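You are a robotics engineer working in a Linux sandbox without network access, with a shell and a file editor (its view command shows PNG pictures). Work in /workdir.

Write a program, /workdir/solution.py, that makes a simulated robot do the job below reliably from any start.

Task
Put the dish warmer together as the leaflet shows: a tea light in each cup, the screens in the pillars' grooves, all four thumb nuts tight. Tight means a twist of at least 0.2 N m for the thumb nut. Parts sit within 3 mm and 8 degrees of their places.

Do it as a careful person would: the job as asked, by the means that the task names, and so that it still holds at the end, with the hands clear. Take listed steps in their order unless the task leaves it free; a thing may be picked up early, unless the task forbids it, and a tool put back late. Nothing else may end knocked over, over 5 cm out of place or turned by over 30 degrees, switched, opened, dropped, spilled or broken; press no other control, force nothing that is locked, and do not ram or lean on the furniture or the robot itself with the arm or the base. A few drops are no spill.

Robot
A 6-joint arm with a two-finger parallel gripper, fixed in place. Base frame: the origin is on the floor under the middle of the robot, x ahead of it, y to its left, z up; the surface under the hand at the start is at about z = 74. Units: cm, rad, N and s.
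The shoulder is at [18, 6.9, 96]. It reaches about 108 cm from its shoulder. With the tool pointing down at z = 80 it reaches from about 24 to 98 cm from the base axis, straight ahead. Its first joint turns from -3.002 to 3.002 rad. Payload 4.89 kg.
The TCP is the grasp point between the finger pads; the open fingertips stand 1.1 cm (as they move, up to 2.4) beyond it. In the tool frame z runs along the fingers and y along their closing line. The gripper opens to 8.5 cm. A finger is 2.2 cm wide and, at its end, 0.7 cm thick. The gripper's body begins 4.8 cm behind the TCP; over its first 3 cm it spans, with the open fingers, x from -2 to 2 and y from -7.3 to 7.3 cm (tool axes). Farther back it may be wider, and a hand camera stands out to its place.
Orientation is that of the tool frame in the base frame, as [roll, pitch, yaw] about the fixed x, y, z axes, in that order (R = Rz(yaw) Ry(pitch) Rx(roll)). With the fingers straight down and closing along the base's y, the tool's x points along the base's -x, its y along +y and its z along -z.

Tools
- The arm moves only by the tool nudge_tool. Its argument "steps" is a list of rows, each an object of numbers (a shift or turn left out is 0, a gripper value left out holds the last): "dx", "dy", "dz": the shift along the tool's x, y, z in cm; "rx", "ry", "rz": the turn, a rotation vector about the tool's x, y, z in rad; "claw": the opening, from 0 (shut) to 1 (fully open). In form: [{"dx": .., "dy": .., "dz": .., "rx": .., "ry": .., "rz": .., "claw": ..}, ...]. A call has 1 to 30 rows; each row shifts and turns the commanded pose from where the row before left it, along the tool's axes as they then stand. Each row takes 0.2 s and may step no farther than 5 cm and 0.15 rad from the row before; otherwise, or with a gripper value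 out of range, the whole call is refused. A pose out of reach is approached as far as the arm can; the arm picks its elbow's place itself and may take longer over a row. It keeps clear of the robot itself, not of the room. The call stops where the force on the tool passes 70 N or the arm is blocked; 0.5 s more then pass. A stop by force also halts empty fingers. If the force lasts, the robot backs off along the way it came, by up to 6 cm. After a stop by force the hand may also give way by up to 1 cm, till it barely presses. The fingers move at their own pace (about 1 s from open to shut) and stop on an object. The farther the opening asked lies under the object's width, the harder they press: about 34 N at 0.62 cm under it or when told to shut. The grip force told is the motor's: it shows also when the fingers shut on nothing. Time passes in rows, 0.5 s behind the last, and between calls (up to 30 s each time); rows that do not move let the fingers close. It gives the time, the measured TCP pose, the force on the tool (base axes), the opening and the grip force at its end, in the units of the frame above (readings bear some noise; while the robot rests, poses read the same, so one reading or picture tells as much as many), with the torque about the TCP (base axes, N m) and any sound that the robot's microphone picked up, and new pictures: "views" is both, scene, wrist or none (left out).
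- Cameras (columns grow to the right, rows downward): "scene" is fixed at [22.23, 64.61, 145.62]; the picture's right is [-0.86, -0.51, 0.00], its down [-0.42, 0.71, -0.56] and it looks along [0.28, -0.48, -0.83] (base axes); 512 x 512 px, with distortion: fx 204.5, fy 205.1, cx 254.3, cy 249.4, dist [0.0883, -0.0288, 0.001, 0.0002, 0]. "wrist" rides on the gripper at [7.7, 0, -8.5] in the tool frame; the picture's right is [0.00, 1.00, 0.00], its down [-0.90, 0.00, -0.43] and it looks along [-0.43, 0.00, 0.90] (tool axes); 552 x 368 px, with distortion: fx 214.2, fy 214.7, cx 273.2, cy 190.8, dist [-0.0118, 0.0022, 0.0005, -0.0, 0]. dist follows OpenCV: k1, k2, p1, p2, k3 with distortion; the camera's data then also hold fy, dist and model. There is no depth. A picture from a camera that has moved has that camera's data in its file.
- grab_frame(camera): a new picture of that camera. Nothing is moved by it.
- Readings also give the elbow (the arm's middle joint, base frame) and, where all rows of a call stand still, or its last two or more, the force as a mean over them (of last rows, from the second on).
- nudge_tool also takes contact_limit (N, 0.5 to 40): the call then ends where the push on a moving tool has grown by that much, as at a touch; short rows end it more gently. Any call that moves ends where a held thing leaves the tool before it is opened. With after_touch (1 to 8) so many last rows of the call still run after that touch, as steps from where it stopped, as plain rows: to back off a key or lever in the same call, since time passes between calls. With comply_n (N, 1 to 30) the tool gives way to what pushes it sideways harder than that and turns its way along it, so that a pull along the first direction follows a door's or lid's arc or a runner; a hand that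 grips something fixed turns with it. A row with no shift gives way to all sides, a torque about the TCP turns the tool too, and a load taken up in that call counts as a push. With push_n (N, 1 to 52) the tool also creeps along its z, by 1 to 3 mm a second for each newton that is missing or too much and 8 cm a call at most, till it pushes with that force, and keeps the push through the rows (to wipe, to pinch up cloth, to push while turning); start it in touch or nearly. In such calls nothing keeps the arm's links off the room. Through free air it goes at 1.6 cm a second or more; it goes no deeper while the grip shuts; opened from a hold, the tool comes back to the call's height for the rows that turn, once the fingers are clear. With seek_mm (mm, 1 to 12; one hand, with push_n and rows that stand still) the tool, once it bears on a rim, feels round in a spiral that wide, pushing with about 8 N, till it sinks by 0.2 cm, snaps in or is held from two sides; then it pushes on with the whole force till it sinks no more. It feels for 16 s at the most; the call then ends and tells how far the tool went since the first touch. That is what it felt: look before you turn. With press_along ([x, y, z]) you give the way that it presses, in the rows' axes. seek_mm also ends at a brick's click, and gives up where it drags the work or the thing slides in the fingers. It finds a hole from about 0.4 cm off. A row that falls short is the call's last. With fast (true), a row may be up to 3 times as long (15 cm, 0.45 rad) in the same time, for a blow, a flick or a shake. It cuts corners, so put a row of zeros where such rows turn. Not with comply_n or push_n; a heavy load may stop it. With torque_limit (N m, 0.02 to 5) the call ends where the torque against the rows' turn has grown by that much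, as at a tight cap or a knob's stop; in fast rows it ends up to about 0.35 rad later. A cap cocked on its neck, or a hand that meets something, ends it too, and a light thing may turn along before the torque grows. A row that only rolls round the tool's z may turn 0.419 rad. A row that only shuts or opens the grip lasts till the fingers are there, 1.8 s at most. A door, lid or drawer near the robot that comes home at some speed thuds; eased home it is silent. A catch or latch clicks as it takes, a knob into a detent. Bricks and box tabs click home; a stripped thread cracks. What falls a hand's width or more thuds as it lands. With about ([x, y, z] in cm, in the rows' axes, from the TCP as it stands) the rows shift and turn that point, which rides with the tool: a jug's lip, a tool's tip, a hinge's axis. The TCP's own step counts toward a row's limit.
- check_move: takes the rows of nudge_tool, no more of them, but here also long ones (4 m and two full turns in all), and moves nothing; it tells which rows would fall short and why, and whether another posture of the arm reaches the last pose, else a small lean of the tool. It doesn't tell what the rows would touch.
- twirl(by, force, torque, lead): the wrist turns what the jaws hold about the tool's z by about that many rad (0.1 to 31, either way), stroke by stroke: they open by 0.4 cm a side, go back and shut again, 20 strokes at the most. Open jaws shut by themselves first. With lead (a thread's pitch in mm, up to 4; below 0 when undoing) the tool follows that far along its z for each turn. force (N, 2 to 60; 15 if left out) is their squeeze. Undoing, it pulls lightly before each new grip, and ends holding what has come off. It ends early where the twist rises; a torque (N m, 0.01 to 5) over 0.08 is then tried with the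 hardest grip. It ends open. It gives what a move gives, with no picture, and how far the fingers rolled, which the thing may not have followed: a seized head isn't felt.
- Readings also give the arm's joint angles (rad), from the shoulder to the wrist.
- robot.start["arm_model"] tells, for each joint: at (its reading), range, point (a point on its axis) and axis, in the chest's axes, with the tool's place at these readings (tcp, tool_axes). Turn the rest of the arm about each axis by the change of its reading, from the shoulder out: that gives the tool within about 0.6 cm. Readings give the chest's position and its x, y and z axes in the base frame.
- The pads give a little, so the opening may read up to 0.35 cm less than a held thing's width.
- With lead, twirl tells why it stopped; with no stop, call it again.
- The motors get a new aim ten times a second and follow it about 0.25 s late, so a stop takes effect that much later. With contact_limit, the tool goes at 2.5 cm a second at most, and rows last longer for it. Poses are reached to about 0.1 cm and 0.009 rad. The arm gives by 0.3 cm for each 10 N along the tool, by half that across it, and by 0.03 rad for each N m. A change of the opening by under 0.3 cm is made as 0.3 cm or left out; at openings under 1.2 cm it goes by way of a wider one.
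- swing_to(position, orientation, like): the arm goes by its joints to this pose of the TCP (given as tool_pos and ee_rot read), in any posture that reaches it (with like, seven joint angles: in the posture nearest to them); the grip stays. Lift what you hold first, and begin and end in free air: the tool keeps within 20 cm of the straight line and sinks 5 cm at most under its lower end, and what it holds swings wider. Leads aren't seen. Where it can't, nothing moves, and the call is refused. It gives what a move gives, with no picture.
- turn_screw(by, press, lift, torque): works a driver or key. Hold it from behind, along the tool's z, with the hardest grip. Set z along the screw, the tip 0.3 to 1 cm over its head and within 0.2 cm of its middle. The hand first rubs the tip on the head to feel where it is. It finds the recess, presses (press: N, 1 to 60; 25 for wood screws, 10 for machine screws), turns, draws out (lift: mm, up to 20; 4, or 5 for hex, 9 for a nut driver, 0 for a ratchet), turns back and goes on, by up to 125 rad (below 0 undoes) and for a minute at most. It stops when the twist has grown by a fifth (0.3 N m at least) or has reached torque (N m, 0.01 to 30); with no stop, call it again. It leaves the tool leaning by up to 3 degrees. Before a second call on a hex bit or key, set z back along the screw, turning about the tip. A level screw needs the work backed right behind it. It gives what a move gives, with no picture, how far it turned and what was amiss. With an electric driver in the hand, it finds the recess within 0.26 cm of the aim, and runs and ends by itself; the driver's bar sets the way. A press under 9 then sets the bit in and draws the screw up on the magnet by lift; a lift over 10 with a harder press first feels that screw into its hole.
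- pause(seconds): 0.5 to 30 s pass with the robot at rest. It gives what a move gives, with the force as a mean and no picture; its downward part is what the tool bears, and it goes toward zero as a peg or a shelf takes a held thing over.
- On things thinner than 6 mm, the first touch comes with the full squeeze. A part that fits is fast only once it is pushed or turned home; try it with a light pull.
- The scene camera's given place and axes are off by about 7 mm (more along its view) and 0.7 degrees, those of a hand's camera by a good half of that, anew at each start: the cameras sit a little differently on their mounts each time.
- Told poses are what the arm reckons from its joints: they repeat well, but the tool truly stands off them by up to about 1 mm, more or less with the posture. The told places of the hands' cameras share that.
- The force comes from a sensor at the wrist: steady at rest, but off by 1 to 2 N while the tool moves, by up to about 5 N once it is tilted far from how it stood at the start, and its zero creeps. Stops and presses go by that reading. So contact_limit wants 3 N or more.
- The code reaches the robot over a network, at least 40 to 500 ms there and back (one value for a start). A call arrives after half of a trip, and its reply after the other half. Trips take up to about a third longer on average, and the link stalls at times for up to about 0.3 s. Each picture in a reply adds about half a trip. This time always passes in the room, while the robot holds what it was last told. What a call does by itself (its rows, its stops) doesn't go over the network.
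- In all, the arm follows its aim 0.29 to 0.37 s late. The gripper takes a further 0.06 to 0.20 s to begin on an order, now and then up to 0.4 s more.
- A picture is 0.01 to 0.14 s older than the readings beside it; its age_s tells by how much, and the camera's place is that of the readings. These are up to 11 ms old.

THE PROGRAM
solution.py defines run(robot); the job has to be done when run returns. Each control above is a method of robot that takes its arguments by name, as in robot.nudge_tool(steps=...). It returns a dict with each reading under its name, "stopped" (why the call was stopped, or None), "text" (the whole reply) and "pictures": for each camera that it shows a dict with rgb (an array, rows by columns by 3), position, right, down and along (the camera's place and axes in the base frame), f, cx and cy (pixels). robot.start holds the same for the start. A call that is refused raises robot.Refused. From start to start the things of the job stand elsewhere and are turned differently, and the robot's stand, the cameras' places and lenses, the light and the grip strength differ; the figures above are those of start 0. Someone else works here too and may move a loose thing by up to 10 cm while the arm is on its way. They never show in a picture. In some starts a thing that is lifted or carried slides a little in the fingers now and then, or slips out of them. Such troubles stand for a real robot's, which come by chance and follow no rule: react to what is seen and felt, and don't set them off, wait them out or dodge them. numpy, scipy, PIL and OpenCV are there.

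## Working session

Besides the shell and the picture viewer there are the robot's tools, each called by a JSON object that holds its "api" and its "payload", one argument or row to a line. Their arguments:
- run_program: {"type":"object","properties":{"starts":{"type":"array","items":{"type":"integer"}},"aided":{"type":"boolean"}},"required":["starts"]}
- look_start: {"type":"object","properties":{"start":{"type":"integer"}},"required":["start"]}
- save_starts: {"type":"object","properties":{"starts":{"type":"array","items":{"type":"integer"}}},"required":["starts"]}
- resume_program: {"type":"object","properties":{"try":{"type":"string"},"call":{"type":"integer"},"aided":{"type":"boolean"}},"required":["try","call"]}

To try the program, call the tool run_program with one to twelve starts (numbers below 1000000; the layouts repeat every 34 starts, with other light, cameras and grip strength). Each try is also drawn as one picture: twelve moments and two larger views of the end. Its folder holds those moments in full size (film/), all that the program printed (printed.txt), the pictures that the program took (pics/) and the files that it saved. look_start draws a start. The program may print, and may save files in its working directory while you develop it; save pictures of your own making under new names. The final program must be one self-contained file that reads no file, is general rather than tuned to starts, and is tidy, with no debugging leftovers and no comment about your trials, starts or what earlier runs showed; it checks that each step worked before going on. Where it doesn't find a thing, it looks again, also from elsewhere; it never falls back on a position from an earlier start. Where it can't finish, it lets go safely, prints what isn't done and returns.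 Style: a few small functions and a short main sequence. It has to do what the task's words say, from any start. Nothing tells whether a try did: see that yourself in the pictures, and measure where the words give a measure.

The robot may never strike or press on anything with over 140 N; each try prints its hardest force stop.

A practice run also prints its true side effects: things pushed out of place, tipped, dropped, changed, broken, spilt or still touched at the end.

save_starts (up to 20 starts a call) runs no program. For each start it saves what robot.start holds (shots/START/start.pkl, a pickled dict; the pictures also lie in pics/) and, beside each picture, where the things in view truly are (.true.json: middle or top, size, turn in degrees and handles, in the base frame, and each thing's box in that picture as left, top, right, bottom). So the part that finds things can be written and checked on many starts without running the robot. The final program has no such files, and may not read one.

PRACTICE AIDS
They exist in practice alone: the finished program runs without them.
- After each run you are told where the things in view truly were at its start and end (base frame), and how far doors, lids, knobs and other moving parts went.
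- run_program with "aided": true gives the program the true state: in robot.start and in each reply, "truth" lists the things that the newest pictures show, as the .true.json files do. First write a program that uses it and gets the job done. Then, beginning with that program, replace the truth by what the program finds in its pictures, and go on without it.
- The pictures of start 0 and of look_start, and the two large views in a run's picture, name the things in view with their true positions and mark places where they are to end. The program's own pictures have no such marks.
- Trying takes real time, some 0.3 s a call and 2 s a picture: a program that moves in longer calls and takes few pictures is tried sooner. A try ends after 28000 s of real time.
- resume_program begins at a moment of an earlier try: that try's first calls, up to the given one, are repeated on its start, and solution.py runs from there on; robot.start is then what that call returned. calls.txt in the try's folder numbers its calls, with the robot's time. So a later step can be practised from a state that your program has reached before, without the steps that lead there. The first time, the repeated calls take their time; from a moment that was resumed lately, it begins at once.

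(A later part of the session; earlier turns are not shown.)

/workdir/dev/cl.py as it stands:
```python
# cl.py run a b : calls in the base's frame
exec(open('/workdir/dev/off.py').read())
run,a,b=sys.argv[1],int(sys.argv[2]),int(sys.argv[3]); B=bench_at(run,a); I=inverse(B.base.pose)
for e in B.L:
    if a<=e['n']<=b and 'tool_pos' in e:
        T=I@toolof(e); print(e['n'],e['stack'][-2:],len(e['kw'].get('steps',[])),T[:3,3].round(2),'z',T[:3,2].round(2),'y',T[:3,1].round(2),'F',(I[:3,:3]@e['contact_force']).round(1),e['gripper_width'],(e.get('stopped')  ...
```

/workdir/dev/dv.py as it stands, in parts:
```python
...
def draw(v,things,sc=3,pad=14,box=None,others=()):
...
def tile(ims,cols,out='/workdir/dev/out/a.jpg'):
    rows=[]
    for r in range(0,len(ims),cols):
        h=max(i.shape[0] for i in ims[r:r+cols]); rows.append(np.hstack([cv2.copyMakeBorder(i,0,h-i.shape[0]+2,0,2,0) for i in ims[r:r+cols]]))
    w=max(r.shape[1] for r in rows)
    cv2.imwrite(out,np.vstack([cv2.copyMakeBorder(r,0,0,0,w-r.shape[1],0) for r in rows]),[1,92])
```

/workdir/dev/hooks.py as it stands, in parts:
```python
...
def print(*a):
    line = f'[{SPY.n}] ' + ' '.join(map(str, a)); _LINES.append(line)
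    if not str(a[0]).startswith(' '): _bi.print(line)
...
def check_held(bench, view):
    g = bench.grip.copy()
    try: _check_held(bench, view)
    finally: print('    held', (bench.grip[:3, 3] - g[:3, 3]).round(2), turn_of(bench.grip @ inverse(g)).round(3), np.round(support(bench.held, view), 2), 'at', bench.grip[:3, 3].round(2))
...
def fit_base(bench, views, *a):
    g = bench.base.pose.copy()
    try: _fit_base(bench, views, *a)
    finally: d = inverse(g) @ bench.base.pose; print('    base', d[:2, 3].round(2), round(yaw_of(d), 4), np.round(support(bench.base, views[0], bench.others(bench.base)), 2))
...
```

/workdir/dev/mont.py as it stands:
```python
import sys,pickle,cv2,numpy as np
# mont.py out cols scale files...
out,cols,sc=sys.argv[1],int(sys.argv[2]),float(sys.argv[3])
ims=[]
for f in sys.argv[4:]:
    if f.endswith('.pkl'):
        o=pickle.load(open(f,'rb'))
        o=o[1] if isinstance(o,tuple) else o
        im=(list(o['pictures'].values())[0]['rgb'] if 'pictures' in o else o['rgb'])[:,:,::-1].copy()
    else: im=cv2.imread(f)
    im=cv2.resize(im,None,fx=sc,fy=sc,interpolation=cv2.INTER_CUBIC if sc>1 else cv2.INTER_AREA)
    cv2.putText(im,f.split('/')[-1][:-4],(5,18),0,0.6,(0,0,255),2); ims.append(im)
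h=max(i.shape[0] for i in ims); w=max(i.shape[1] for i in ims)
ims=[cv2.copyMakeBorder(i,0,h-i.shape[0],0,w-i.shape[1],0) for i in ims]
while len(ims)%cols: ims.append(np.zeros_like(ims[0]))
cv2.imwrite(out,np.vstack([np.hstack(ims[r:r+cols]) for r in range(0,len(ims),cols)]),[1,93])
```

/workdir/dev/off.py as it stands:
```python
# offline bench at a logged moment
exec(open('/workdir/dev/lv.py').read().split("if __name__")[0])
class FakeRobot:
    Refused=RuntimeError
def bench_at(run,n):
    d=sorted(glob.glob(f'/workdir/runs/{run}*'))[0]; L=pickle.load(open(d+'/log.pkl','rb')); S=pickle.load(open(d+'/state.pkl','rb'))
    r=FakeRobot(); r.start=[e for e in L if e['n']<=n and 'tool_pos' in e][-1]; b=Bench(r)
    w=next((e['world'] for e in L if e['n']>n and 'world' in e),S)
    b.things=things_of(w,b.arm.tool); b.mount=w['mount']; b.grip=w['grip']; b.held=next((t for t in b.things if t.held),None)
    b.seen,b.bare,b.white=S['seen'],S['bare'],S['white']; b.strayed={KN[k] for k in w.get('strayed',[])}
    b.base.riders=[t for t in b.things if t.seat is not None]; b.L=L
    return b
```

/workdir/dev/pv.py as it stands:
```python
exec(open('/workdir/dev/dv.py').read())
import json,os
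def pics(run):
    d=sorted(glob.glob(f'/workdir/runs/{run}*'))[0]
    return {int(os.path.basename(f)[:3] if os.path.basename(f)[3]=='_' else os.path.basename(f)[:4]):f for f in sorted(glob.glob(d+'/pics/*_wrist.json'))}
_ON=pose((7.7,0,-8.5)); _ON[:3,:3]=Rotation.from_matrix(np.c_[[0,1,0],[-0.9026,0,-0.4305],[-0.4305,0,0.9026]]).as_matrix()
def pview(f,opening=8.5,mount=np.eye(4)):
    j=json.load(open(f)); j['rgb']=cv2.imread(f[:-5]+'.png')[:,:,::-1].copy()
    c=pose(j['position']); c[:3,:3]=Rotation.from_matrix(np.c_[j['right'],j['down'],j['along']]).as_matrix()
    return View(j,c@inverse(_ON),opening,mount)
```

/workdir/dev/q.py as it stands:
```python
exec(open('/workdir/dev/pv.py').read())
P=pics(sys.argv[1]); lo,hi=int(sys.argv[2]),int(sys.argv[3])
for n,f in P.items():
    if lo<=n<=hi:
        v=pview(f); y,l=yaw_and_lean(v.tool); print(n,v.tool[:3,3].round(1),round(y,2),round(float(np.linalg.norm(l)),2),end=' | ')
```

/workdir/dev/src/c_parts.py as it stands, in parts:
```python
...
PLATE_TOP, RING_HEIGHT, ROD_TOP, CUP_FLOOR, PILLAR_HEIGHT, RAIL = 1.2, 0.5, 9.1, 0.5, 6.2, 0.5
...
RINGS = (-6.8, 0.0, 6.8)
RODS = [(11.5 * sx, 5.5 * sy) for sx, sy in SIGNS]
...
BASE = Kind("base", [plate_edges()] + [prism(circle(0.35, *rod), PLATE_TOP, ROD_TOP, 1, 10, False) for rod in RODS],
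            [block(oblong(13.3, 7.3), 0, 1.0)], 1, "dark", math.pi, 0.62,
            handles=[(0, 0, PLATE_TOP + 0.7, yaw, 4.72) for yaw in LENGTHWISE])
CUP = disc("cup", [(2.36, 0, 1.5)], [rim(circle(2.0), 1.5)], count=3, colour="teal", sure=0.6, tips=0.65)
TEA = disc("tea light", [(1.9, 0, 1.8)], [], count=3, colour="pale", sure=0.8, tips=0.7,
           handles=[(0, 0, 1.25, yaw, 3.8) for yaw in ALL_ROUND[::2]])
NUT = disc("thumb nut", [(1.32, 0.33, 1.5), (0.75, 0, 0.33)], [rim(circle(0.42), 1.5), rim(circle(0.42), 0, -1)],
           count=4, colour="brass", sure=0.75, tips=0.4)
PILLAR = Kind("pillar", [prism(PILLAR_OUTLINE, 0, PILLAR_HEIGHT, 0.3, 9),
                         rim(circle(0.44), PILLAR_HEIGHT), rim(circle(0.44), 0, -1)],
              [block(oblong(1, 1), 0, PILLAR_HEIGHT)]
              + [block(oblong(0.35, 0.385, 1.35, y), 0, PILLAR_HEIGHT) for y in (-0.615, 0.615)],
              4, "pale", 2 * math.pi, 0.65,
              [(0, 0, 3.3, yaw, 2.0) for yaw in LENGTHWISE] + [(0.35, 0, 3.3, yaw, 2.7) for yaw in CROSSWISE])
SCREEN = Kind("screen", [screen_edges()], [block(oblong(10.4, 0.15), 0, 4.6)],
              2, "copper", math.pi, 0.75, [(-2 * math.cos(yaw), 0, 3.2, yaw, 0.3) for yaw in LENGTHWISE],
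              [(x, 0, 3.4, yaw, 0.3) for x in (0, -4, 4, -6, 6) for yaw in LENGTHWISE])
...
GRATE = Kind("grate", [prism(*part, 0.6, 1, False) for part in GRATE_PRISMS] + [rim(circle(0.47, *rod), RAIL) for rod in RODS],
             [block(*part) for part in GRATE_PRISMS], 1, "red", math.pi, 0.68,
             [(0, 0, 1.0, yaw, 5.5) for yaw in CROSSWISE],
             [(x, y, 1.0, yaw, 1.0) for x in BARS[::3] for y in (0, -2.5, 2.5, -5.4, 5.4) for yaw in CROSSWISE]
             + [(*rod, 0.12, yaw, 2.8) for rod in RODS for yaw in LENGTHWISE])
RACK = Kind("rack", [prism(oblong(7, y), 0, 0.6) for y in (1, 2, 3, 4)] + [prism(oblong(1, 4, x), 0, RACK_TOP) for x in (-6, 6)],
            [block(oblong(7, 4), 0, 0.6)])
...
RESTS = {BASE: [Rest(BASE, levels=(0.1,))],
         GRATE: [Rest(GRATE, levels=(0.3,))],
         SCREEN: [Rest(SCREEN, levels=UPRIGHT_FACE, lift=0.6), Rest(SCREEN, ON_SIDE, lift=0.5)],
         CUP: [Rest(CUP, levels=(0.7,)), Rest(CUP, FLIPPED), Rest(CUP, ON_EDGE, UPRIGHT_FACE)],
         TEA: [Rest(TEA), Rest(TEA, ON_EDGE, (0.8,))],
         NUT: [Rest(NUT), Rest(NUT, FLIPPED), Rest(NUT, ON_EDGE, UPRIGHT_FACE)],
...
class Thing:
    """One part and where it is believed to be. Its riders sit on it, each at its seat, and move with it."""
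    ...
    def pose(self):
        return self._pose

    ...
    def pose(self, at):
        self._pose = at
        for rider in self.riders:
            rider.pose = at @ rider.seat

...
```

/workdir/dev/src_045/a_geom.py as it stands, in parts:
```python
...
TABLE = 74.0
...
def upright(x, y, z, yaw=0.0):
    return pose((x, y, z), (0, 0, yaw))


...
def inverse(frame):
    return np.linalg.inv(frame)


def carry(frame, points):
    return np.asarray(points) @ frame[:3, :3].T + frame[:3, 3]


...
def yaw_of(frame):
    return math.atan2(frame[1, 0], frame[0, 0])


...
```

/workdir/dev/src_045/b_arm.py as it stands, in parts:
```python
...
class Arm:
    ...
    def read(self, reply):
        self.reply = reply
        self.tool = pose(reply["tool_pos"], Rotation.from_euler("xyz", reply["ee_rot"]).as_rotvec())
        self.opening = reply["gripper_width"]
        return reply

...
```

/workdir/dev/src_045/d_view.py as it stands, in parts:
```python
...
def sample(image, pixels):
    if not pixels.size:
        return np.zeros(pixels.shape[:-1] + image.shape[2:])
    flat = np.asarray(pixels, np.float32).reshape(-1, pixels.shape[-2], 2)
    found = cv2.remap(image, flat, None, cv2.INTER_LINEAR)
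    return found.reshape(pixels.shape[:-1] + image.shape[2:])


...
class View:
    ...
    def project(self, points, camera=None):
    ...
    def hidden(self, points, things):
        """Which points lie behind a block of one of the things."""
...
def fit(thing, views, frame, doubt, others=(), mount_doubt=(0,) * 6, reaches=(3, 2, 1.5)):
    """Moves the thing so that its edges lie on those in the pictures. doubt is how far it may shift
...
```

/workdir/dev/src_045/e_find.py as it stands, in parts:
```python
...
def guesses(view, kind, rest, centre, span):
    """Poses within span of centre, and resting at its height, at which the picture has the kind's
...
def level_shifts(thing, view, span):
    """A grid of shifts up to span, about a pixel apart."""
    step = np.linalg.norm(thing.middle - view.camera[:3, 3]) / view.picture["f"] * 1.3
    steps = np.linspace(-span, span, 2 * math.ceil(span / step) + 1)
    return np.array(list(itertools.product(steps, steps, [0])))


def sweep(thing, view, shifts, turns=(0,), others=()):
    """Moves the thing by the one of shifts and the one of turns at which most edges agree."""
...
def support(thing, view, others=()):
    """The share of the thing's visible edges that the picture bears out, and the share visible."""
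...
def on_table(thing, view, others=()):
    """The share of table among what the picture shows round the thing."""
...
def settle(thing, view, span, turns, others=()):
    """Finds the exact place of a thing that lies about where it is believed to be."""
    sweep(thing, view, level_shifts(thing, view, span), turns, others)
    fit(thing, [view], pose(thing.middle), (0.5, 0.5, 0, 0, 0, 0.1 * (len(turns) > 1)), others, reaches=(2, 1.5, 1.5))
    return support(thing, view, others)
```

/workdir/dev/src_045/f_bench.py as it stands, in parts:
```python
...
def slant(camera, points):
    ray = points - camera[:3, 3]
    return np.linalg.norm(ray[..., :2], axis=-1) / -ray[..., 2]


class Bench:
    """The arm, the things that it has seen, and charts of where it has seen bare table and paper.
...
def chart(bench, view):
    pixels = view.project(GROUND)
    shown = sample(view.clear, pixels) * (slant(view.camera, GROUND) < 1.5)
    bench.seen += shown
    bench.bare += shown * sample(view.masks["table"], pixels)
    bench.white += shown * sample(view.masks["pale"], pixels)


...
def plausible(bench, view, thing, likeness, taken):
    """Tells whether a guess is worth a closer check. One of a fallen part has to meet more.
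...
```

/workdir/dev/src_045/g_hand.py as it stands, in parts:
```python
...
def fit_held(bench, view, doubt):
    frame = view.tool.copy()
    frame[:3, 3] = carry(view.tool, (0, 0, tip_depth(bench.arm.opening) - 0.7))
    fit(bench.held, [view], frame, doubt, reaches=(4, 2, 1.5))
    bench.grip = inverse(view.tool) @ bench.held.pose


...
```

```bash
cd /workdir && cat >> dev/pv.py <<'EOF'
class R: start=dict(tool_pos=[40,-20,100],ee_rot=[3.14,0,3.14],gripper_width=8.5)
def calib(P,ns,base):
    views=[pview(P[n]) for n in ns]; b=Thing(BASE,base)
    sweep(b,views[0],level_shifts(b,views[0],2.5),(0,-0.04,0.04))
    for reaches in ((10,8,6,4,3),(3,2,1.5,1.5)): fit(b,views,b.pose,(1,1,0,0,0,0.05),(),(0.5,0.5,0.5,0.01,0.01,0.01),reaches)
    return inverse(views[0].told)@views[0].camera,b
def seat_on(b,kind,seat):
    t=Thing(kind,b.pose@seat); t.seat=seat; b.riders.append(t); return t
EOF
cat > dev/q2.py <<'EOF'
exec(open('/workdir/dev/pv.py').read())
P=pics('046_start84')
M,b=calib(P,[14,16,17,18,20,21,23,25,26,28],upright(68.6,-26.1,TABLE,math.radians(45)))
print(b.pose[:3,3],math.degrees(yaw_of(b.pose)),M[:3,3])
for x in RINGS: seat_on(b,CUP,upright(x,0,PLATE_TOP)); seat_on(b,TEA,upright(x,0,PLATE_TOP+.5))
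for x,y in RODS: seat_on(b,PILLAR,upright(x,y,PLATE_TOP,math.pi*(x>0)))
for y in(-5.5,5.5): seat_on(b,SCREEN,upright(0,y,PLATE_TOP))
seat_on(b,GRATE,upright(0,0,PLATE_TOP+PILLAR_HEIGHT))
B=Bench(R()); B.things=[b,*b.riders]; B.mount=M; B.arm.opening=2.63; p0=b.pose.copy(); ims=[]
for trio in ((316,320,321),(338,341,342),(362,365,366)):
    v=pview(P[trio[0]],2.63,M); nut=Thing(NUT,upright(*v.tool[:2,3],TABLE)); nut.held=True; B.held=nut; B.grip=inverse(v.tool)@nut.pose
    fit_held(B,v,(0.15,0.08,0.02,0,0,0.01)); print(trio[0],B.grip[:3,3].round(2),np.round(support(nut,v),2)); views=[]
    ims.append(draw(v,[nut],5,box=(225,190,315,280)))
    for n in trio[1:]:
        v=pview(P[n],2.63,M); nut.pose=v.tool@B.grip; views.insert(0,v); check_held(B,v); fit_base(B,views)
        print(n,B.grip[:3,3].round(2),np.round(support(nut,v),2),'base',(inverse(p0)@b.pose)[:2,3].round(2),round(yaw_of(inverse(p0)@b.pose),4),'nut',nut.pose[:3,3].round(2))
        ims.append(draw(v,[nut,b],5,box=(225,190,315,280)))
    if trio[0]==316: B.things.append(seat_on(b,NUT,upright(11.5,5.5,7.9)))
print(carry(b.pose,[(*r,0) for r in RODS]))
tile(ims,3)
EOF
python3 dev/q2.py
```

```text
[ 68.608 -26.175  74.   ] 45.02355196924439 [ 0.313 -0.02  -0.499]
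316 [-0.07 -0.01  2.86] [0.94 0.74]
320 [-0.06 -0.01  2.86] [0.88 0.76] base [0.   0.04] 0.0038 nut [ 70.18 -23.58  88.93]
321 [-0.06 -0.01  2.86] [0.95 0.76] base [0. 0.] 0.0007 nut [ 72.81 -14.24  85.52]
338 [-0.38 -0.01  2.8 ] [0.07 0.78]
341 [-0.37 -0.03  3.32] [0.62 0.79] base [-0.    0.01] -0.0011 nut [ 71.86 -25.39  88.51]
342 [-0.35 -0.02  3.32] [0.6  0.78] base [-0.    0.01] -0.0014 nut [ 80.62 -22.    85.11]
362 [ 0.02 -0.01  2.88] [0.89 0.74]
365 [ 0.03 -0.02  2.88] [0.88 0.76] base [-0.02  0.  ] 0.0003 nut [ 71.45 -25.5   89.01]
366 [ 0.03 -0.    2.87] [0.93 0.74] base [-0.02  0.02] 0.0004 nut [ 80.63 -21.97  85.68]
[[ 72.817 -14.153  74.   ]
 [ 80.602 -21.925  74.   ]
 [ 56.568 -30.43   74.   ]
 [ 64.352 -38.202  74.   ]]
```

View /workdir/dev/out/a.jpg

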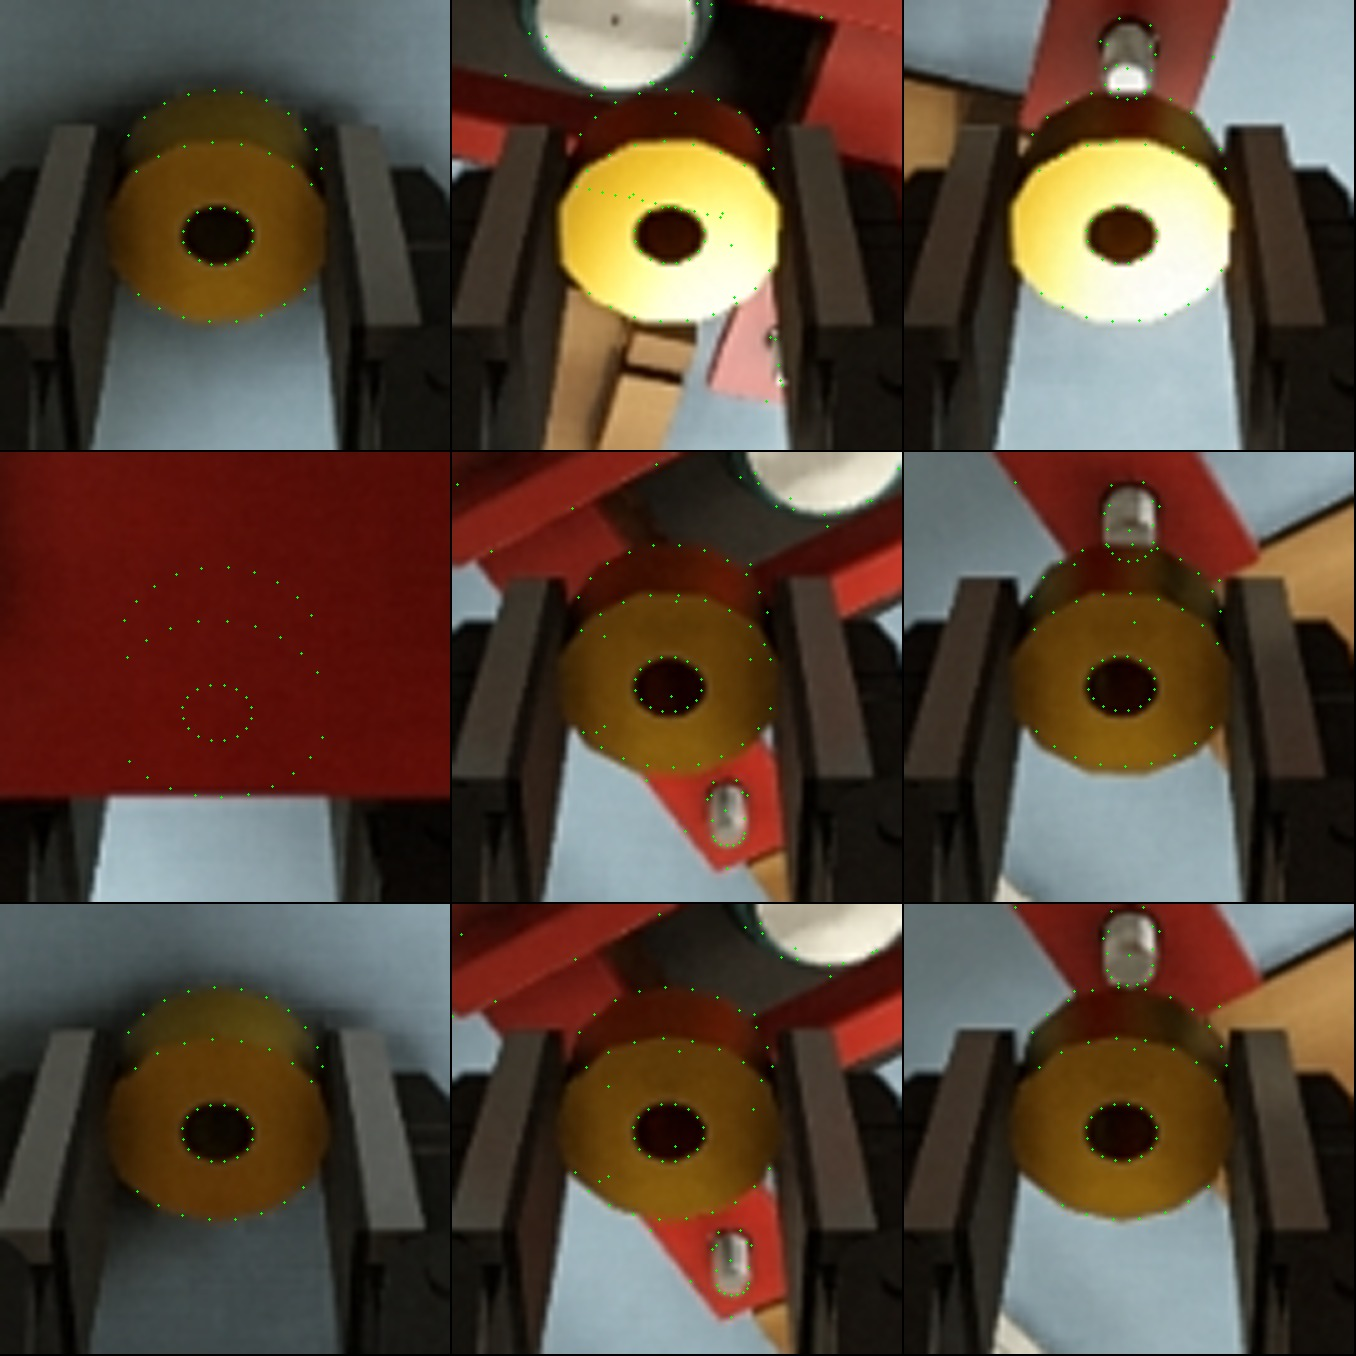

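```bash
cd /workdir && cat > dev/q2.py <<'EOF'
exec(open('/workdir/dev/pv.py').read())
P=pics('046_start84')
M,b=calib(P,[14,16,17,18,20,21,23,25,26,28],upright(68.6,-26.1,TABLE,math.radians(45)))
for x in RINGS: seat_on(b,CUP,upright(x,0,PLATE_TOP)); seat_on(b,TEA,upright(x,0,PLATE_TOP+.5))
for x,y in RODS: seat_on(b,PILLAR,upright(x,y,PLATE_TOP,math.pi*(x>0)))
for y in(-5.5,5.5): seat_on(b,SCREEN,upright(0,y,PLATE_TOP))
seat_on(b,GRATE,upright(0,0,PLATE_TOP+PILLAR_HEIGHT))
for r in RODS[:3]: seat_on(b,NUT,upright(*r,7.9))
B=Bench(R()); B.things=[b,*b.riders,Thing(RACK,upright(85.2,-12.35,TABLE,-math.pi/4))]; B.mount=M; B.strayed={NUT}; B.calibrated=True
for n in (0,1,2,4,5,7,9,11,13): chart(B,pview(P[n],8.5,M))
ims=[]; c=np.array([75.7,-11.8,75.3])
for n,f in P.items():
    if 349<=n<=445:
        v=pview(f,8.5,M); px=v.project(c[None])[0]
        if sample(v.clear,px[None])[0]<0.5 or v.hidden(c[None],B.things)[0]: continue
        out=[]
        for i,rest in enumerate(RESTS[NUT]):
            for g,l in guesses(v,NUT,rest,(*c[:2],TABLE),1.5):
                t=Thing(NUT,g)
                if math.dist(t.middle,c)<1.5:
                    pl=plausible(B,v,t,l,B.things); sc,sh=settle(t,v,1.0,rest.turns,B.things)
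                    out.append(f'r{i} l{l:.2f} pl{int(pl)} s{sc:.2f} sh{sh:.2f} tab{on_table(t,v,B.things):.2f}')
        print(n,round(float(slant(v.camera,c)),2),round(v.tool[2,3]),out)
        x,y=np.clip(px.astype(int),25,[552-25,368-25]); im=draw(v,[],4,box=(x-25,y-25,x+25,y+25)); cv2.putText(im,str(n),(3,14),0,.5,(0,0,255),1); ims.append(im)
tile(ims,7)
pickle.dump(M,open('dev/out/M84.pkl','wb'))
EOF
python3 dev/q2.py
```

```text
349 0.42 93 []
350 0.37 94 ['r0 l0.46 pl1 s0.47 sh0.74 tab0.85', 'r1 l0.46 pl1 s0.21 sh0.95 tab0.85', 'r2 l0.38 pl0 s0.36 sh0.98 tab0.76']
352 0.57 92 ['r0 l0.68 pl1 s0.40 sh1.00 tab0.82', 'r1 l0.68 pl1 s0.39 sh1.00 tab0.81', 'r2 l0.51 pl1 s0.37 sh0.92 tab0.81']
353 0.67 92 ['r0 l0.83 pl1 s0.44 sh1.00 tab0.83', 'r1 l0.83 pl1 s0.32 sh1.00 tab0.83', 'r2 l0.67 pl1 s0.60 sh1.00 tab0.84']
356 0.66 98 ['r0 l0.48 pl1 s0.41 sh0.32 tab0.80', 'r1 l0.48 pl1 s0.38 sh0.52 tab0.71', 'r2 l0.22 pl0 s0.41 sh0.50 tab0.76']
357 0.66 98 ['r0 l0.49 pl1 s0.41 sh0.51 tab0.78', 'r1 l0.49 pl1 s0.30 sh0.51 tab0.72', 'r2 l0.21 pl0 s0.26 sh0.27 tab0.77']
366 0.55 89 ['r0 l0.39 pl1 s0.38 sh0.72 tab0.75', 'r1 l0.39 pl0 s0.47 sh0.68 tab0.81', 'r2 l0.32 pl0 s0.66 sh0.60 tab0.78']
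378 0.6 92 ['r0 l0.69 pl1 s0.37 sh1.00 tab0.81', 'r1 l0.69 pl1 s0.42 sh1.00 tab0.77', 'r2 l0.49 pl1 s0.65 sh1.00 tab0.84']
385 0.67 98 ['r0 l0.49 pl1 s0.00 sh0.00 tab0.57', 'r1 l0.49 pl1 s0.35 sh0.52 tab0.72', 'r2 l0.23 pl0 s0.77 sh0.75 tab0.71']
386 0.67 98 ['r0 l0.49 pl1 s0.00 sh0.00 tab0.59', 'r1 l0.49 pl1 s0.36 sh0.49 tab0.70', 'r2 l0.22 pl0 s0.65 sh0.29 tab0.71']
412 0.67 98 ['r0 l0.46 pl1 s0.40 sh0.47 tab0.72', 'r1 l0.46 pl1 s0.42 sh0.49 tab0.76']
413 0.67 98 ['r0 l0.44 pl1 s0.43 sh0.47 tab0.73', 'r1 l0.44 pl1 s0.00 sh0.00 tab0.54']
414 0.27 104 []
416 0.62 104 ['r0 l0.65 pl1 s0.40 sh0.79 tab0.81', 'r1 l0.65 pl1 s0.42 sh0.88 tab0.77', 'r2 l0.48 pl1 s0.40 sh0.77 tab0.64']
417 0.14 104 ['r0 l0.55 pl1 s0.37 sh1.00 tab0.91', 'r1 l0.55 pl1 s0.38 sh1.00 tab0.90', 'r2 l0.61 pl1 s0.35 sh1.00 tab0.89']
419 0.46 104 ['r0 l0.79 pl1 s0.43 sh1.00 tab0.86', 'r1 l0.79 pl1 s0.44 sh1.00 tab0.87', 'r2 l0.65 pl1 s0.49 sh1.00 tab0.86']
420 1.23 104 ['r2 l0.68 pl0 s0.31 sh0.24 tab0.93']
422 0.36 104 ['r0 l0.63 pl1 s0.53 sh1.00 tab0.90', 'r1 l0.63 pl1 s0.46 sh1.00 tab0.90', 'r2 l0.66 pl1 s0.56 sh1.00 tab0.92']
423 1.25 104 ['r0 l0.79 pl0 s0.66 sh0.79 tab0.45', 'r1 l0.79 pl0 s0.36 sh0.87 tab0.40', 'r2 l0.96 pl0 s0.89 sh0.83 tab0.66']
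424 0.32 104 ['r0 l0.60 pl1 s0.50 sh0.89 tab0.84', 'r1 l0.60 pl1 s0.35 sh0.92 tab0.87', 'r2 l0.51 pl1 s0.47 sh0.87 tab0.76']
427 0.34 82 ['r0 l0.69 pl1 s0.23 sh1.00 tab0.64', 'r1 l0.69 pl1 s0.42 sh1.00 tab0.65', 'r2 l0.76 pl1 s0.63 sh1.00 tab0.60']
429 0.27 104 []
430 0.62 104 ['r0 l0.67 pl1 s0.54 sh0.77 tab0.81', 'r1 l0.67 pl1 s0.45 sh0.85 tab0.78', 'r2 l0.47 pl1 s0.44 sh0.77 tab0.86']
432 0.14 104 ['r0 l0.54 pl1 s0.40 sh1.00 tab0.91', 'r1 l0.54 pl1 s0.29 sh1.00 tab0.91', 'r2 l0.59 pl1 s0.31 sh1.00 tab0.89']
435 0.46 104 ['r0 l0.79 pl1 s0.44 sh1.00 tab0.86', 'r1 l0.79 pl1 s0.47 sh1.00 tab0.85', 'r2 l0.67 pl1 s0.51 sh1.00 tab0.87']
436 0.66 104 ['r0 l0.73 pl1 s0.34 sh1.00 tab0.80', 'r1 l0.73 pl1 s0.46 sh1.00 tab0.78', 'r2 l0.72 pl1 s0.43 sh1.00 tab0.81']
438 0.32 104 ['r0 l0.58 pl1 s0.54 sh0.87 tab0.88', 'r1 l0.58 pl1 s0.43 sh0.94 tab0.83', 'r2 l0.49 pl1 s0.18 sh1.00 tab0.85']
441 0.36 104 ['r0 l0.62 pl1 s0.43 sh1.00 tab0.91', 'r1 l0.62 pl1 s0.47 sh1.00 tab0.91', 'r2 l0.68 pl1 s0.55 sh1.00 tab0.90']
445 0.86 104 ['r0 l0.82 pl1 s0.40 sh1.00 tab0.73', 'r1 l0.82 pl1 s0.32 sh1.00 tab0.77', 'r2 l0.68 pl1 s0.53 sh1.00 tab0.84']
```

View /workdir/dev/out/a.jpg

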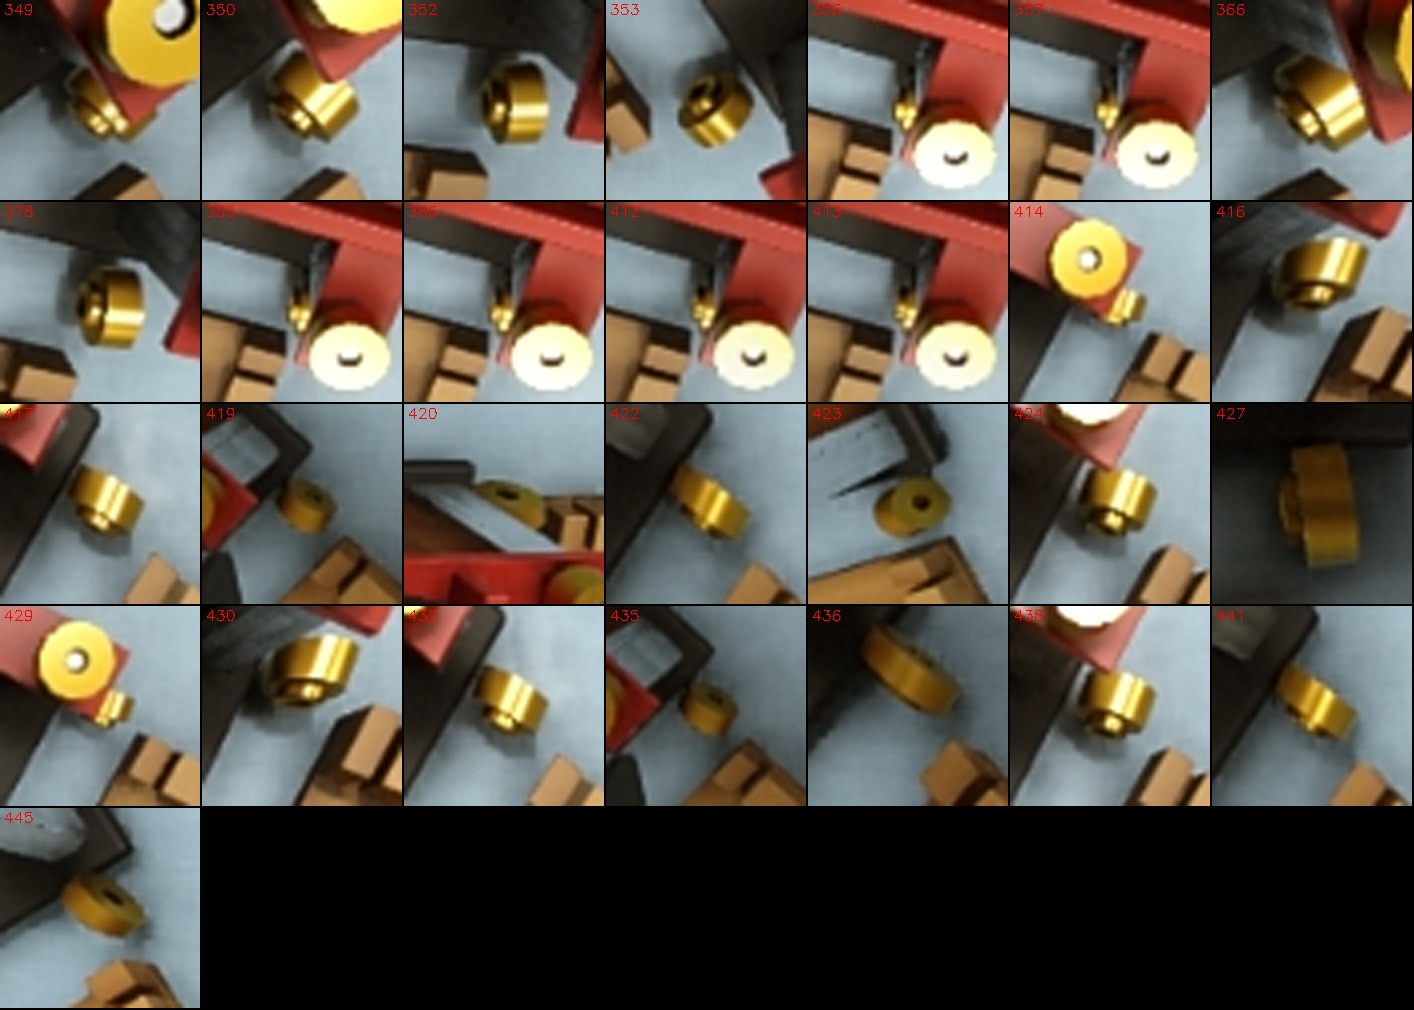

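```bash
cd /workdir && python3 dev/q.py 046_start76 60 150; sed -n 60,125p runs/046_start76/calls.txt | cut -d' ' -f1,2 | tr '\n' ';'
```

```text
61 [ 37.8 -62.1  76.8] -2.09 0.0 | 65 [ 61.8 -21.3  91.7] -0.64 0.0 | 66 [ 59.4 -19.4  80.9] -0.64 0.0 | 73 [ 59.3 -19.5  85. ] -0.64 0.0 | 75 [ 61.  -18.3  87.9] 0.65 0.0 | 77 [ 63.8 -54.8  83.8] -0.26 0.01 | 81 [ 64.5 -54.9  76.8] -0.26 0.01 | 85 [ 56.6 -18.4  91.7] 2.77 0.0 | 86 [ 53.1 -17.   81. ] 2.76 0.0 | 95 [ 64.5 -54.9  82.8] -0.27 0.0 | 98 [ 64.5 -54.9  83.8] -0.27 0.0 | 99 [ 67.4 -55.6  94. ] -0.27 0.0 | 101 [ 62.2 -20.5 101. ] -0.35 0.0 | 103 [ 64.4 -54.9  83.8] -1.05 0.01 | 107 [ 64.5 -54.9  76.8] -1.05 0.01 | 110 [ 56.5 -18.4  91.8] 2.76 0.0 | 112 [ 53.1 -17.   81.1] 2.76 0.0 | 118 [ 53. -17.  85.] 2.76 0.0 | 119 [ 51.8 -18.5  88. ] -2.22 0.0 | 122 [ 27.4 -36.6  84. ] -2.09 0.0 | 125 [ 27.5 -36.5  77. ] -2.09 0.0 | 129 [ 62.2 -20.5  92.2] -0.38 0.0 | 130 [ 65.7 -21.9  82.3] -0.38 0.0 | 136 [ 65.6 -22.   86.2] -0.38 0.0 | 137 [ 65.5 -24.   88. ] -1.68 0.0 | 139 [ 31.6 -55.1  84.1] -2.09 0.0 | 143 [ 31.5 -55.1  77. ] -2.09 0.0 | 145 [ 31.5 -55.1  84.1] -2.09 0.0 | 146 [ 30.1 -57.7  94.1] -2.09 0.0 | 147 [ 62.3 -20.4 101. ] -0.35 0.0 | 150 [ 38.6 -57.6  84.1] -1.57 0.0 | 60 174.6;61 176.1;62 182.6;63 185.0;64 186.5;65 187.9;66 189.5;67 191.3;68 193.0;69 199.2;70 201.1;71 205.1;72 206.7;73 209.0;74 211.2;75 215.5;76 218.8;77 220.4;78 222.5;79 226.4;80 228.5;81 230.1;82 231.6;83 236.8;84 239.0;85 240.5;86 241.7;87 243.2;88 244.6;89 246.2;90 248.6;91 252.2;92 255.2;93 256.8;94 258.9;95 262.7;96 264.6;97 266.3;98 267.7;99 271.8;100 274.1;101 275.7;102 277.1;103 278.6;104 280.5;105 282.7;106 286.4;107 290.2;108 291.9;109 293.6;110 297.4;111 299.2;112 301.2;113 303.5;114 305.7;115 310.9;116 315.6;117 318.2;118 320.1;119 324.0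;120 325.8;121 327.4;122 328.9;123 332.4;124 334.6;125 336.1;
```

```bash
cd /workdir && python3 dev/mont.py dev/out/a.jpg 4 0.7 runs/046_start76/pics/{075,077,081,085,086,095,098,110,112,139,143,146}_wrist.png
```

```text
(no output)
```

View /workdir/dev/out/a.jpg

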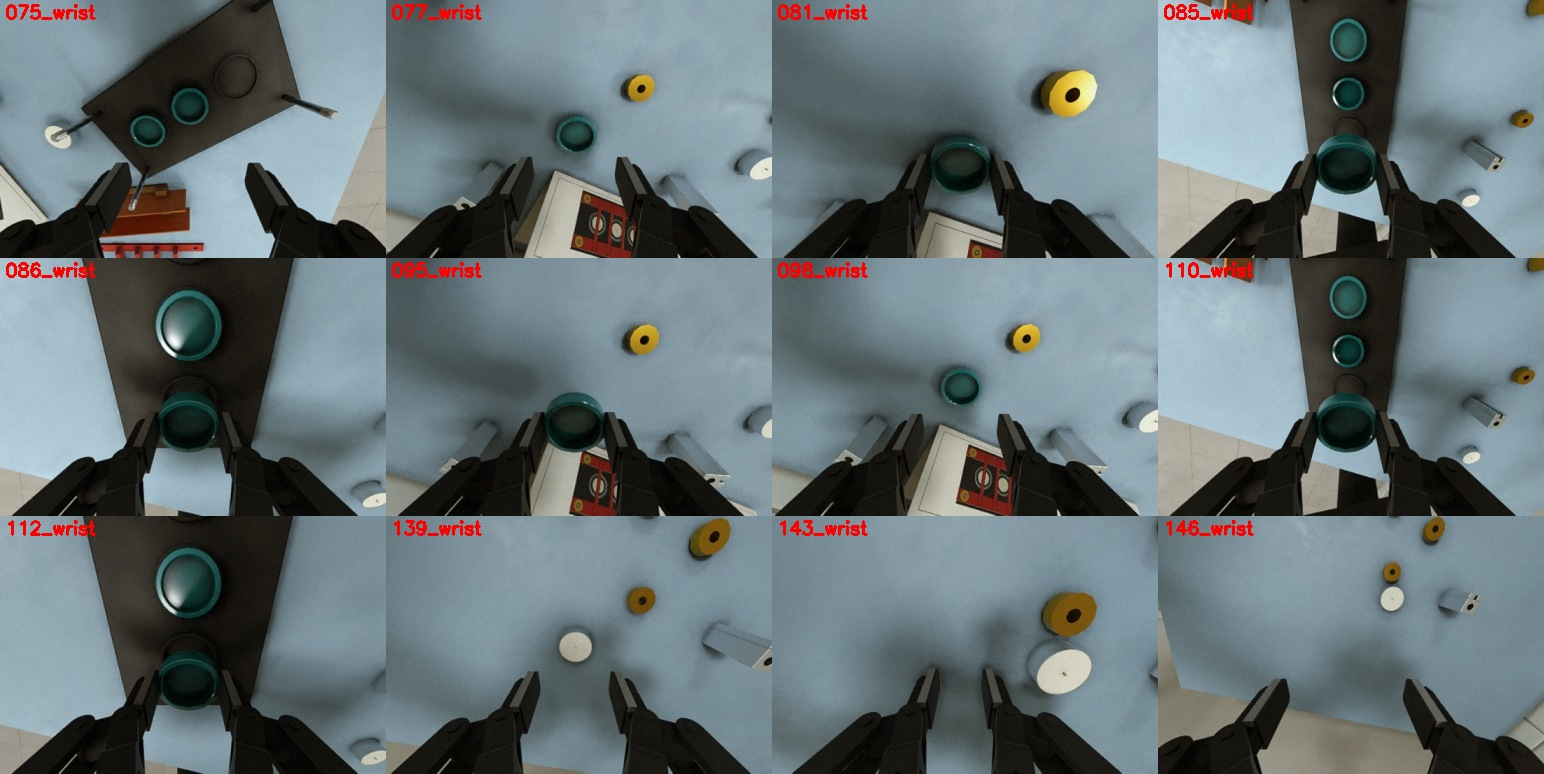

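```bash
cd /workdir && cat > solution.py <<'EOF'
def run(robot):
    s = robot.start
    print(s["tool_pos"], s["ee_rot"], s["contact_force"], s["ft_torque"], s["gripper_width"], s.get("stopped"))
EOF
grep -n "lower cup" runs/047_start76/lines.txt; python3 dev/cl.py 047_start76 80 92 | cut -c1-200
```

```text
5:[38]     lower cup -0.1 -> 0.01 False [0.7, 0.2, 1.1] [-0.02, 0.11, 0.0]
6:[39]     lower cup -0.5 -> 0.01 True [1.1, -0.2, 1.1] [-0.01, 0.11, 0.0]
13:[54]     lower cup -0.1 -> -0.04 False [-0.4, 0.8, 2.2] [-0.08, -0.06, 0.02]
14:[55]     lower cup -0.5 -> -0.04 True [0.0, 1.4, 0.9] [-0.16, -0.08, 0.02]
21:[70]     lower cup -0.1 -> -0.03 False [0.1, 0.6, 3.5] [-0.08, 0.06, 0.03]
22:[71]     lower cup -0.5 -> -0.03 True [0.3, 0.9, 1.5] [-0.15, -0.01, 0.02]
80 ['put_tea', 'bring'] 2 [23.45 27.69  6.05] z [-0.  0. -1.] y [-0.99  0.14  0.  ] F [ 0.4 -0.6 -0.5] 3.76 
81 ['put_tea', 'bring'] 2 [23.41 27.71 14.07] z [-0.  0. -1.] y [-0.99  0.14  0.  ] F [-0.4 -0.4 -0.2] 3.76 
82 ['put_tea', 'bring'] 15 [-3.   -0.01 18.04] z [-0.  0. -1.] y [-0. -1. -0.] F [ 0.1  0.5 -0.2] 3.76 
83 ['put_tea', 'bring'] 5 [-6.8   0.03  8.25] z [-0.  0. -1.] y [-0. -1. -0.] F [ 0.3 -0.2  0. ] 3.76 
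84 ['put_tea', 'bring'] 1 [-6.79  0.03  8.26] z [-0.  0. -1.] y [-0. -1. -0.] F [ 0.4 -0.3  0. ] 3.76 
85 ['lower', 'lower'] 1 [-6.77  0.14  6.3 ] z [-0.  0. -1.] y [-0. -1. -0.] F [ 0.2 -0.1 -0.1] 3.76 
86 ['lower', 'lower'] 2 [-6.78  0.11  5.23] z [-0.  0. -1.] y [-0. -1. -0.] F [ 0.   0.4 -0.1] 3.76 
87 ['install', 'let_go'] 2 [-6.78  0.11  5.23] z [-0.  0. -1.] y [-0. -1. -0.] F [0.5 0.6 0.4] 4.88 
88 ['install', 'let_go'] 6 [-6.77  0.12 12.2 ] z [-0.  0. -1.] y [-0. -1. -0.] F [-0.2 -0.1 -0.1] 4.88 
89 ['install', 'check_seat'] 12 [-7.26  2.03 13.98] z [-0.  0. -1.] y [-0.96 -0.27  0.  ] F [-0.1 -0.3  0.1] 8.53 
90 ['take_one', 'take'] 11 [12.75 43.46 13.03] z [ 0. -0. -1.] y [-0.99  0.15 -0.  ] F [-0.5  0.   0.3] 5.52 
91 ['take_one', 'take'] 3 [12.74 43.43 10.07] z [ 0. -0. -1.] y [-0.99  0.14 -0.  ] F [-0.2 -0.6 -0.1] 5.52 
92 ['take_one', 'take'] 1 [12.74 43.42 10.08] z [ 0. -0. -1.] y [-0.99  0.14 -0.  ] F [ 0.1 -0.6  0.1] 5.52 
```

{"api": "resume_program", "payload": {
  "try": "046_start76",
  "call": 87
}}

```text
start 76: the program ran to its end; ended at 243 s after 0 calls; force stops 1, the hardest at 70 N; side effects: dw cup2 is still touched; picture: runs/048_start76/film.png
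truly, at the start (base frame, cm): warmer base middle [59.4, -19.5, 78.5], turned 158.0 degrees; candle cup middle [52.6, -47.4, 74.7], turned -132.0 degrees; tea light middle [75.0, -32.1, 74.9], turned -161.0 degrees; candle cup middle [37.8, -62.0, 74.7], turned 139.0 degrees; tea light middle [27.4, -36.5, 74.9], turned 174.0 degrees; candle cup middle [64.4, -54.9, 74.7], turned -176.0 degrees; tea light middle [31.6, -55.0, 74.9], turned 169.0 degrees; grooved pillar middle [67.2, -68.2, 77.1], turned -63.0 degrees; grooved pillar middle [75.9, -42.9, 77.1], turned 69.0 degrees; grooved pillar middle [41.1, -37.8, 77.1], turned -29.0 degrees; grooved pillar middle [47.1, -62.7, 77.1], turned 43.0 degrees; wind screen middle [83.4, -14.1, 76.9], turned -45.0 degrees; wind screen middle [79.9, -17.6, 76.9], turned -45.0 degrees; top grate middle [98.2, -2.6, 75.1], turned -52.0 degrees; thumb nut middle [60.8, -47.1, 74.7], turned 158.0 degrees; thumb nut middle [47.5, -51.9, 74.7], turned -92.0 degrees
truly, at the end (base frame, cm): warmer base middle [59.3, -19.5, 78.5], turned 158.0 degrees; candle cup middle [65.6, -22.1, 76.0], turned -139.0 degrees; tea light middle [75.0, -32.1, 74.9], turned -161.0 degrees; candle cup middle [59.3, -19.5, 76.0], turned -138.0 degrees; tea light middle [27.4, -36.5, 74.9], turned 174.0 degrees; candle cup middle [53.0, -17.0, 76.0], turned 37.0 degrees; tea light middle [31.6, -55.0, 74.9], turned 169.0 degrees; grooved pillar middle [67.2, -68.2, 77.1], turned -63.0 degrees; grooved pillar middle [75.9, -42.9, 77.1], turned 69.0 degrees; grooved pillar middle [41.1, -37.8, 77.1], turned -29.0 degrees; grooved pillar middle [47.1, -62.7, 77.1], turned 43.0 degrees; wind screen middle [83.4, -14.1, 76.9], turned -45.0 degrees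; wind screen middle [79.9, -17.6, 76.9], turned -45.0 degrees; top grate middle [98.2, -2.6, 75.1], turned -52.0 degrees; thumb nut middle [60.8, -47.1, 74.7], turned 158.0 degrees; thumb nut middle [47.5, -51.9, 74.7], turned -92.0 degrees
[53.13, -17.02, 78.01] [-3.14, -0.002, -0.379] [0.1, -0.1, 1.3] [0.06, 0.06, 0.03] 4.72 None
```

{"api": "resume_program", "payload": {
  "try": "046_start76",
  "call": 88
}}

```text
start 76: the program ran to its end; ended at 245 s after 0 calls; force stops 0; side effects: dw cup2 is still touched; picture: runs/049_start76/film.png
truly, at the start (base frame, cm): warmer base middle [59.4, -19.5, 78.5], turned 158.0 degrees; candle cup middle [52.6, -47.4, 74.7], turned -132.0 degrees; tea light middle [75.0, -32.1, 74.9], turned -161.0 degrees; candle cup middle [37.8, -62.0, 74.7], turned 139.0 degrees; tea light middle [27.4, -36.5, 74.9], turned 174.0 degrees; candle cup middle [64.4, -54.9, 74.7], turned -176.0 degrees; tea light middle [31.6, -55.0, 74.9], turned 169.0 degrees; grooved pillar middle [67.2, -68.2, 77.1], turned -63.0 degrees; grooved pillar middle [75.9, -42.9, 77.1], turned 69.0 degrees; grooved pillar middle [41.1, -37.8, 77.1], turned -29.0 degrees; grooved pillar middle [47.1, -62.7, 77.1], turned 43.0 degrees; wind screen middle [83.4, -14.1, 76.9], turned -45.0 degrees; wind screen middle [79.9, -17.6, 76.9], turned -45.0 degrees; top grate middle [98.2, -2.6, 75.1], turned -52.0 degrees; thumb nut middle [60.8, -47.1, 74.7], turned 158.0 degrees; thumb nut middle [47.5, -51.9, 74.7], turned -92.0 degrees
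truly, at the end (base frame, cm): warmer base middle [59.3, -19.5, 78.5], turned 158.0 degrees; candle cup middle [65.6, -22.1, 76.0], turned -139.0 degrees; tea light middle [75.0, -32.1, 74.9], turned -161.0 degrees; candle cup middle [59.3, -19.5, 76.0], turned -138.0 degrees; tea light middle [27.4, -36.5, 74.9], turned 174.0 degrees; candle cup middle [53.0, -17.0, 76.0], turned 37.0 degrees; tea light middle [31.6, -55.0, 74.9], turned 169.0 degrees; grooved pillar middle [67.2, -68.2, 77.1], turned -63.0 degrees; grooved pillar middle [75.9, -42.9, 77.1], turned 69.0 degrees; grooved pillar middle [41.1, -37.8, 77.1], turned -29.0 degrees; grooved pillar middle [47.1, -62.7, 77.1], turned 43.0 degrees; wind screen middle [83.4, -14.1, 76.9], turned -45.0 degrees; wind screen middle [79.9, -17.6, 76.9], turned -45.0 degrees; top grate middle [98.2, -2.6, 75.1], turned -52.0 degrees; thumb nut middle [60.8, -47.1, 74.7], turned 158.0 degrees; thumb nut middle [47.5, -51.9, 74.7], turned -92.0 degrees
[53.13, -17.02, 78.01] [3.141, -0.002, -0.379] [0.4, -0.4, 0.8] [0.03, 0.0, 0.02] 4.72 stopped in row 1: the force on the tool changed by as much as was asked; the commanded pose now lies on the row's line, as far along as the tool got
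```

{"api": "resume_program", "payload": {
  "try": "046_start76",
  "call": 89
}}

```text
start 76: the program ran to its end; ended at 246 s after 0 calls; force stops 0; side effects: none; picture: runs/050_start76/film.png
truly, at the start (base frame, cm): warmer base middle [59.4, -19.5, 78.5], turned 158.0 degrees; candle cup middle [52.6, -47.4, 74.7], turned -132.0 degrees; tea light middle [75.0, -32.1, 74.9], turned -161.0 degrees; candle cup middle [37.8, -62.0, 74.7], turned 139.0 degrees; tea light middle [27.4, -36.5, 74.9], turned 174.0 degrees; candle cup middle [64.4, -54.9, 74.7], turned -176.0 degrees; tea light middle [31.6, -55.0, 74.9], turned 169.0 degrees; grooved pillar middle [67.2, -68.2, 77.1], turned -63.0 degrees; grooved pillar middle [75.9, -42.9, 77.1], turned 69.0 degrees; grooved pillar middle [41.1, -37.8, 77.1], turned -29.0 degrees; grooved pillar middle [47.1, -62.7, 77.1], turned 43.0 degrees; wind screen middle [83.4, -14.1, 76.9], turned -45.0 degrees; wind screen middle [79.9, -17.6, 76.9], turned -45.0 degrees; top grate middle [98.2, -2.6, 75.1], turned -52.0 degrees; thumb nut middle [60.8, -47.1, 74.7], turned 158.0 degrees; thumb nut middle [47.5, -51.9, 74.7], turned -92.0 degrees
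truly, at the end (base frame, cm): warmer base middle [59.3, -19.5, 78.5], turned 158.0 degrees; candle cup middle [65.6, -22.1, 76.0], turned -139.0 degrees; tea light middle [75.0, -32.1, 74.9], turned -161.0 degrees; candle cup middle [59.3, -19.5, 76.0], turned -138.0 degrees; tea light middle [27.4, -36.5, 74.9], turned 174.0 degrees; candle cup middle [53.0, -17.0, 76.0], turned 37.0 degrees; tea light middle [31.6, -55.0, 74.9], turned 169.0 degrees; grooved pillar middle [67.2, -68.2, 77.1], turned -63.0 degrees; grooved pillar middle [75.9, -42.9, 77.1], turned 69.0 degrees; grooved pillar middle [41.1, -37.8, 77.1], turned -29.0 degrees; grooved pillar middle [47.1, -62.7, 77.1], turned 43.0 degrees; wind screen middle [83.4, -14.1, 76.9], turned -45.0 degrees; wind screen middle [79.9, -17.6, 76.9], turned -45.0 degrees; top grate middle [98.2, -2.6, 75.1], turned -52.0 degrees; thumb nut middle [60.8, -47.1, 74.7], turned 158.0 degrees; thumb nut middle [47.5, -51.9, 74.7], turned -92.0 degrees
[53.13, -17.02, 78.01] [3.141, -0.002, -0.379] [0.3, -0.4, 0.1] [0.05, 0.04, 0.02] 5.84 None
```

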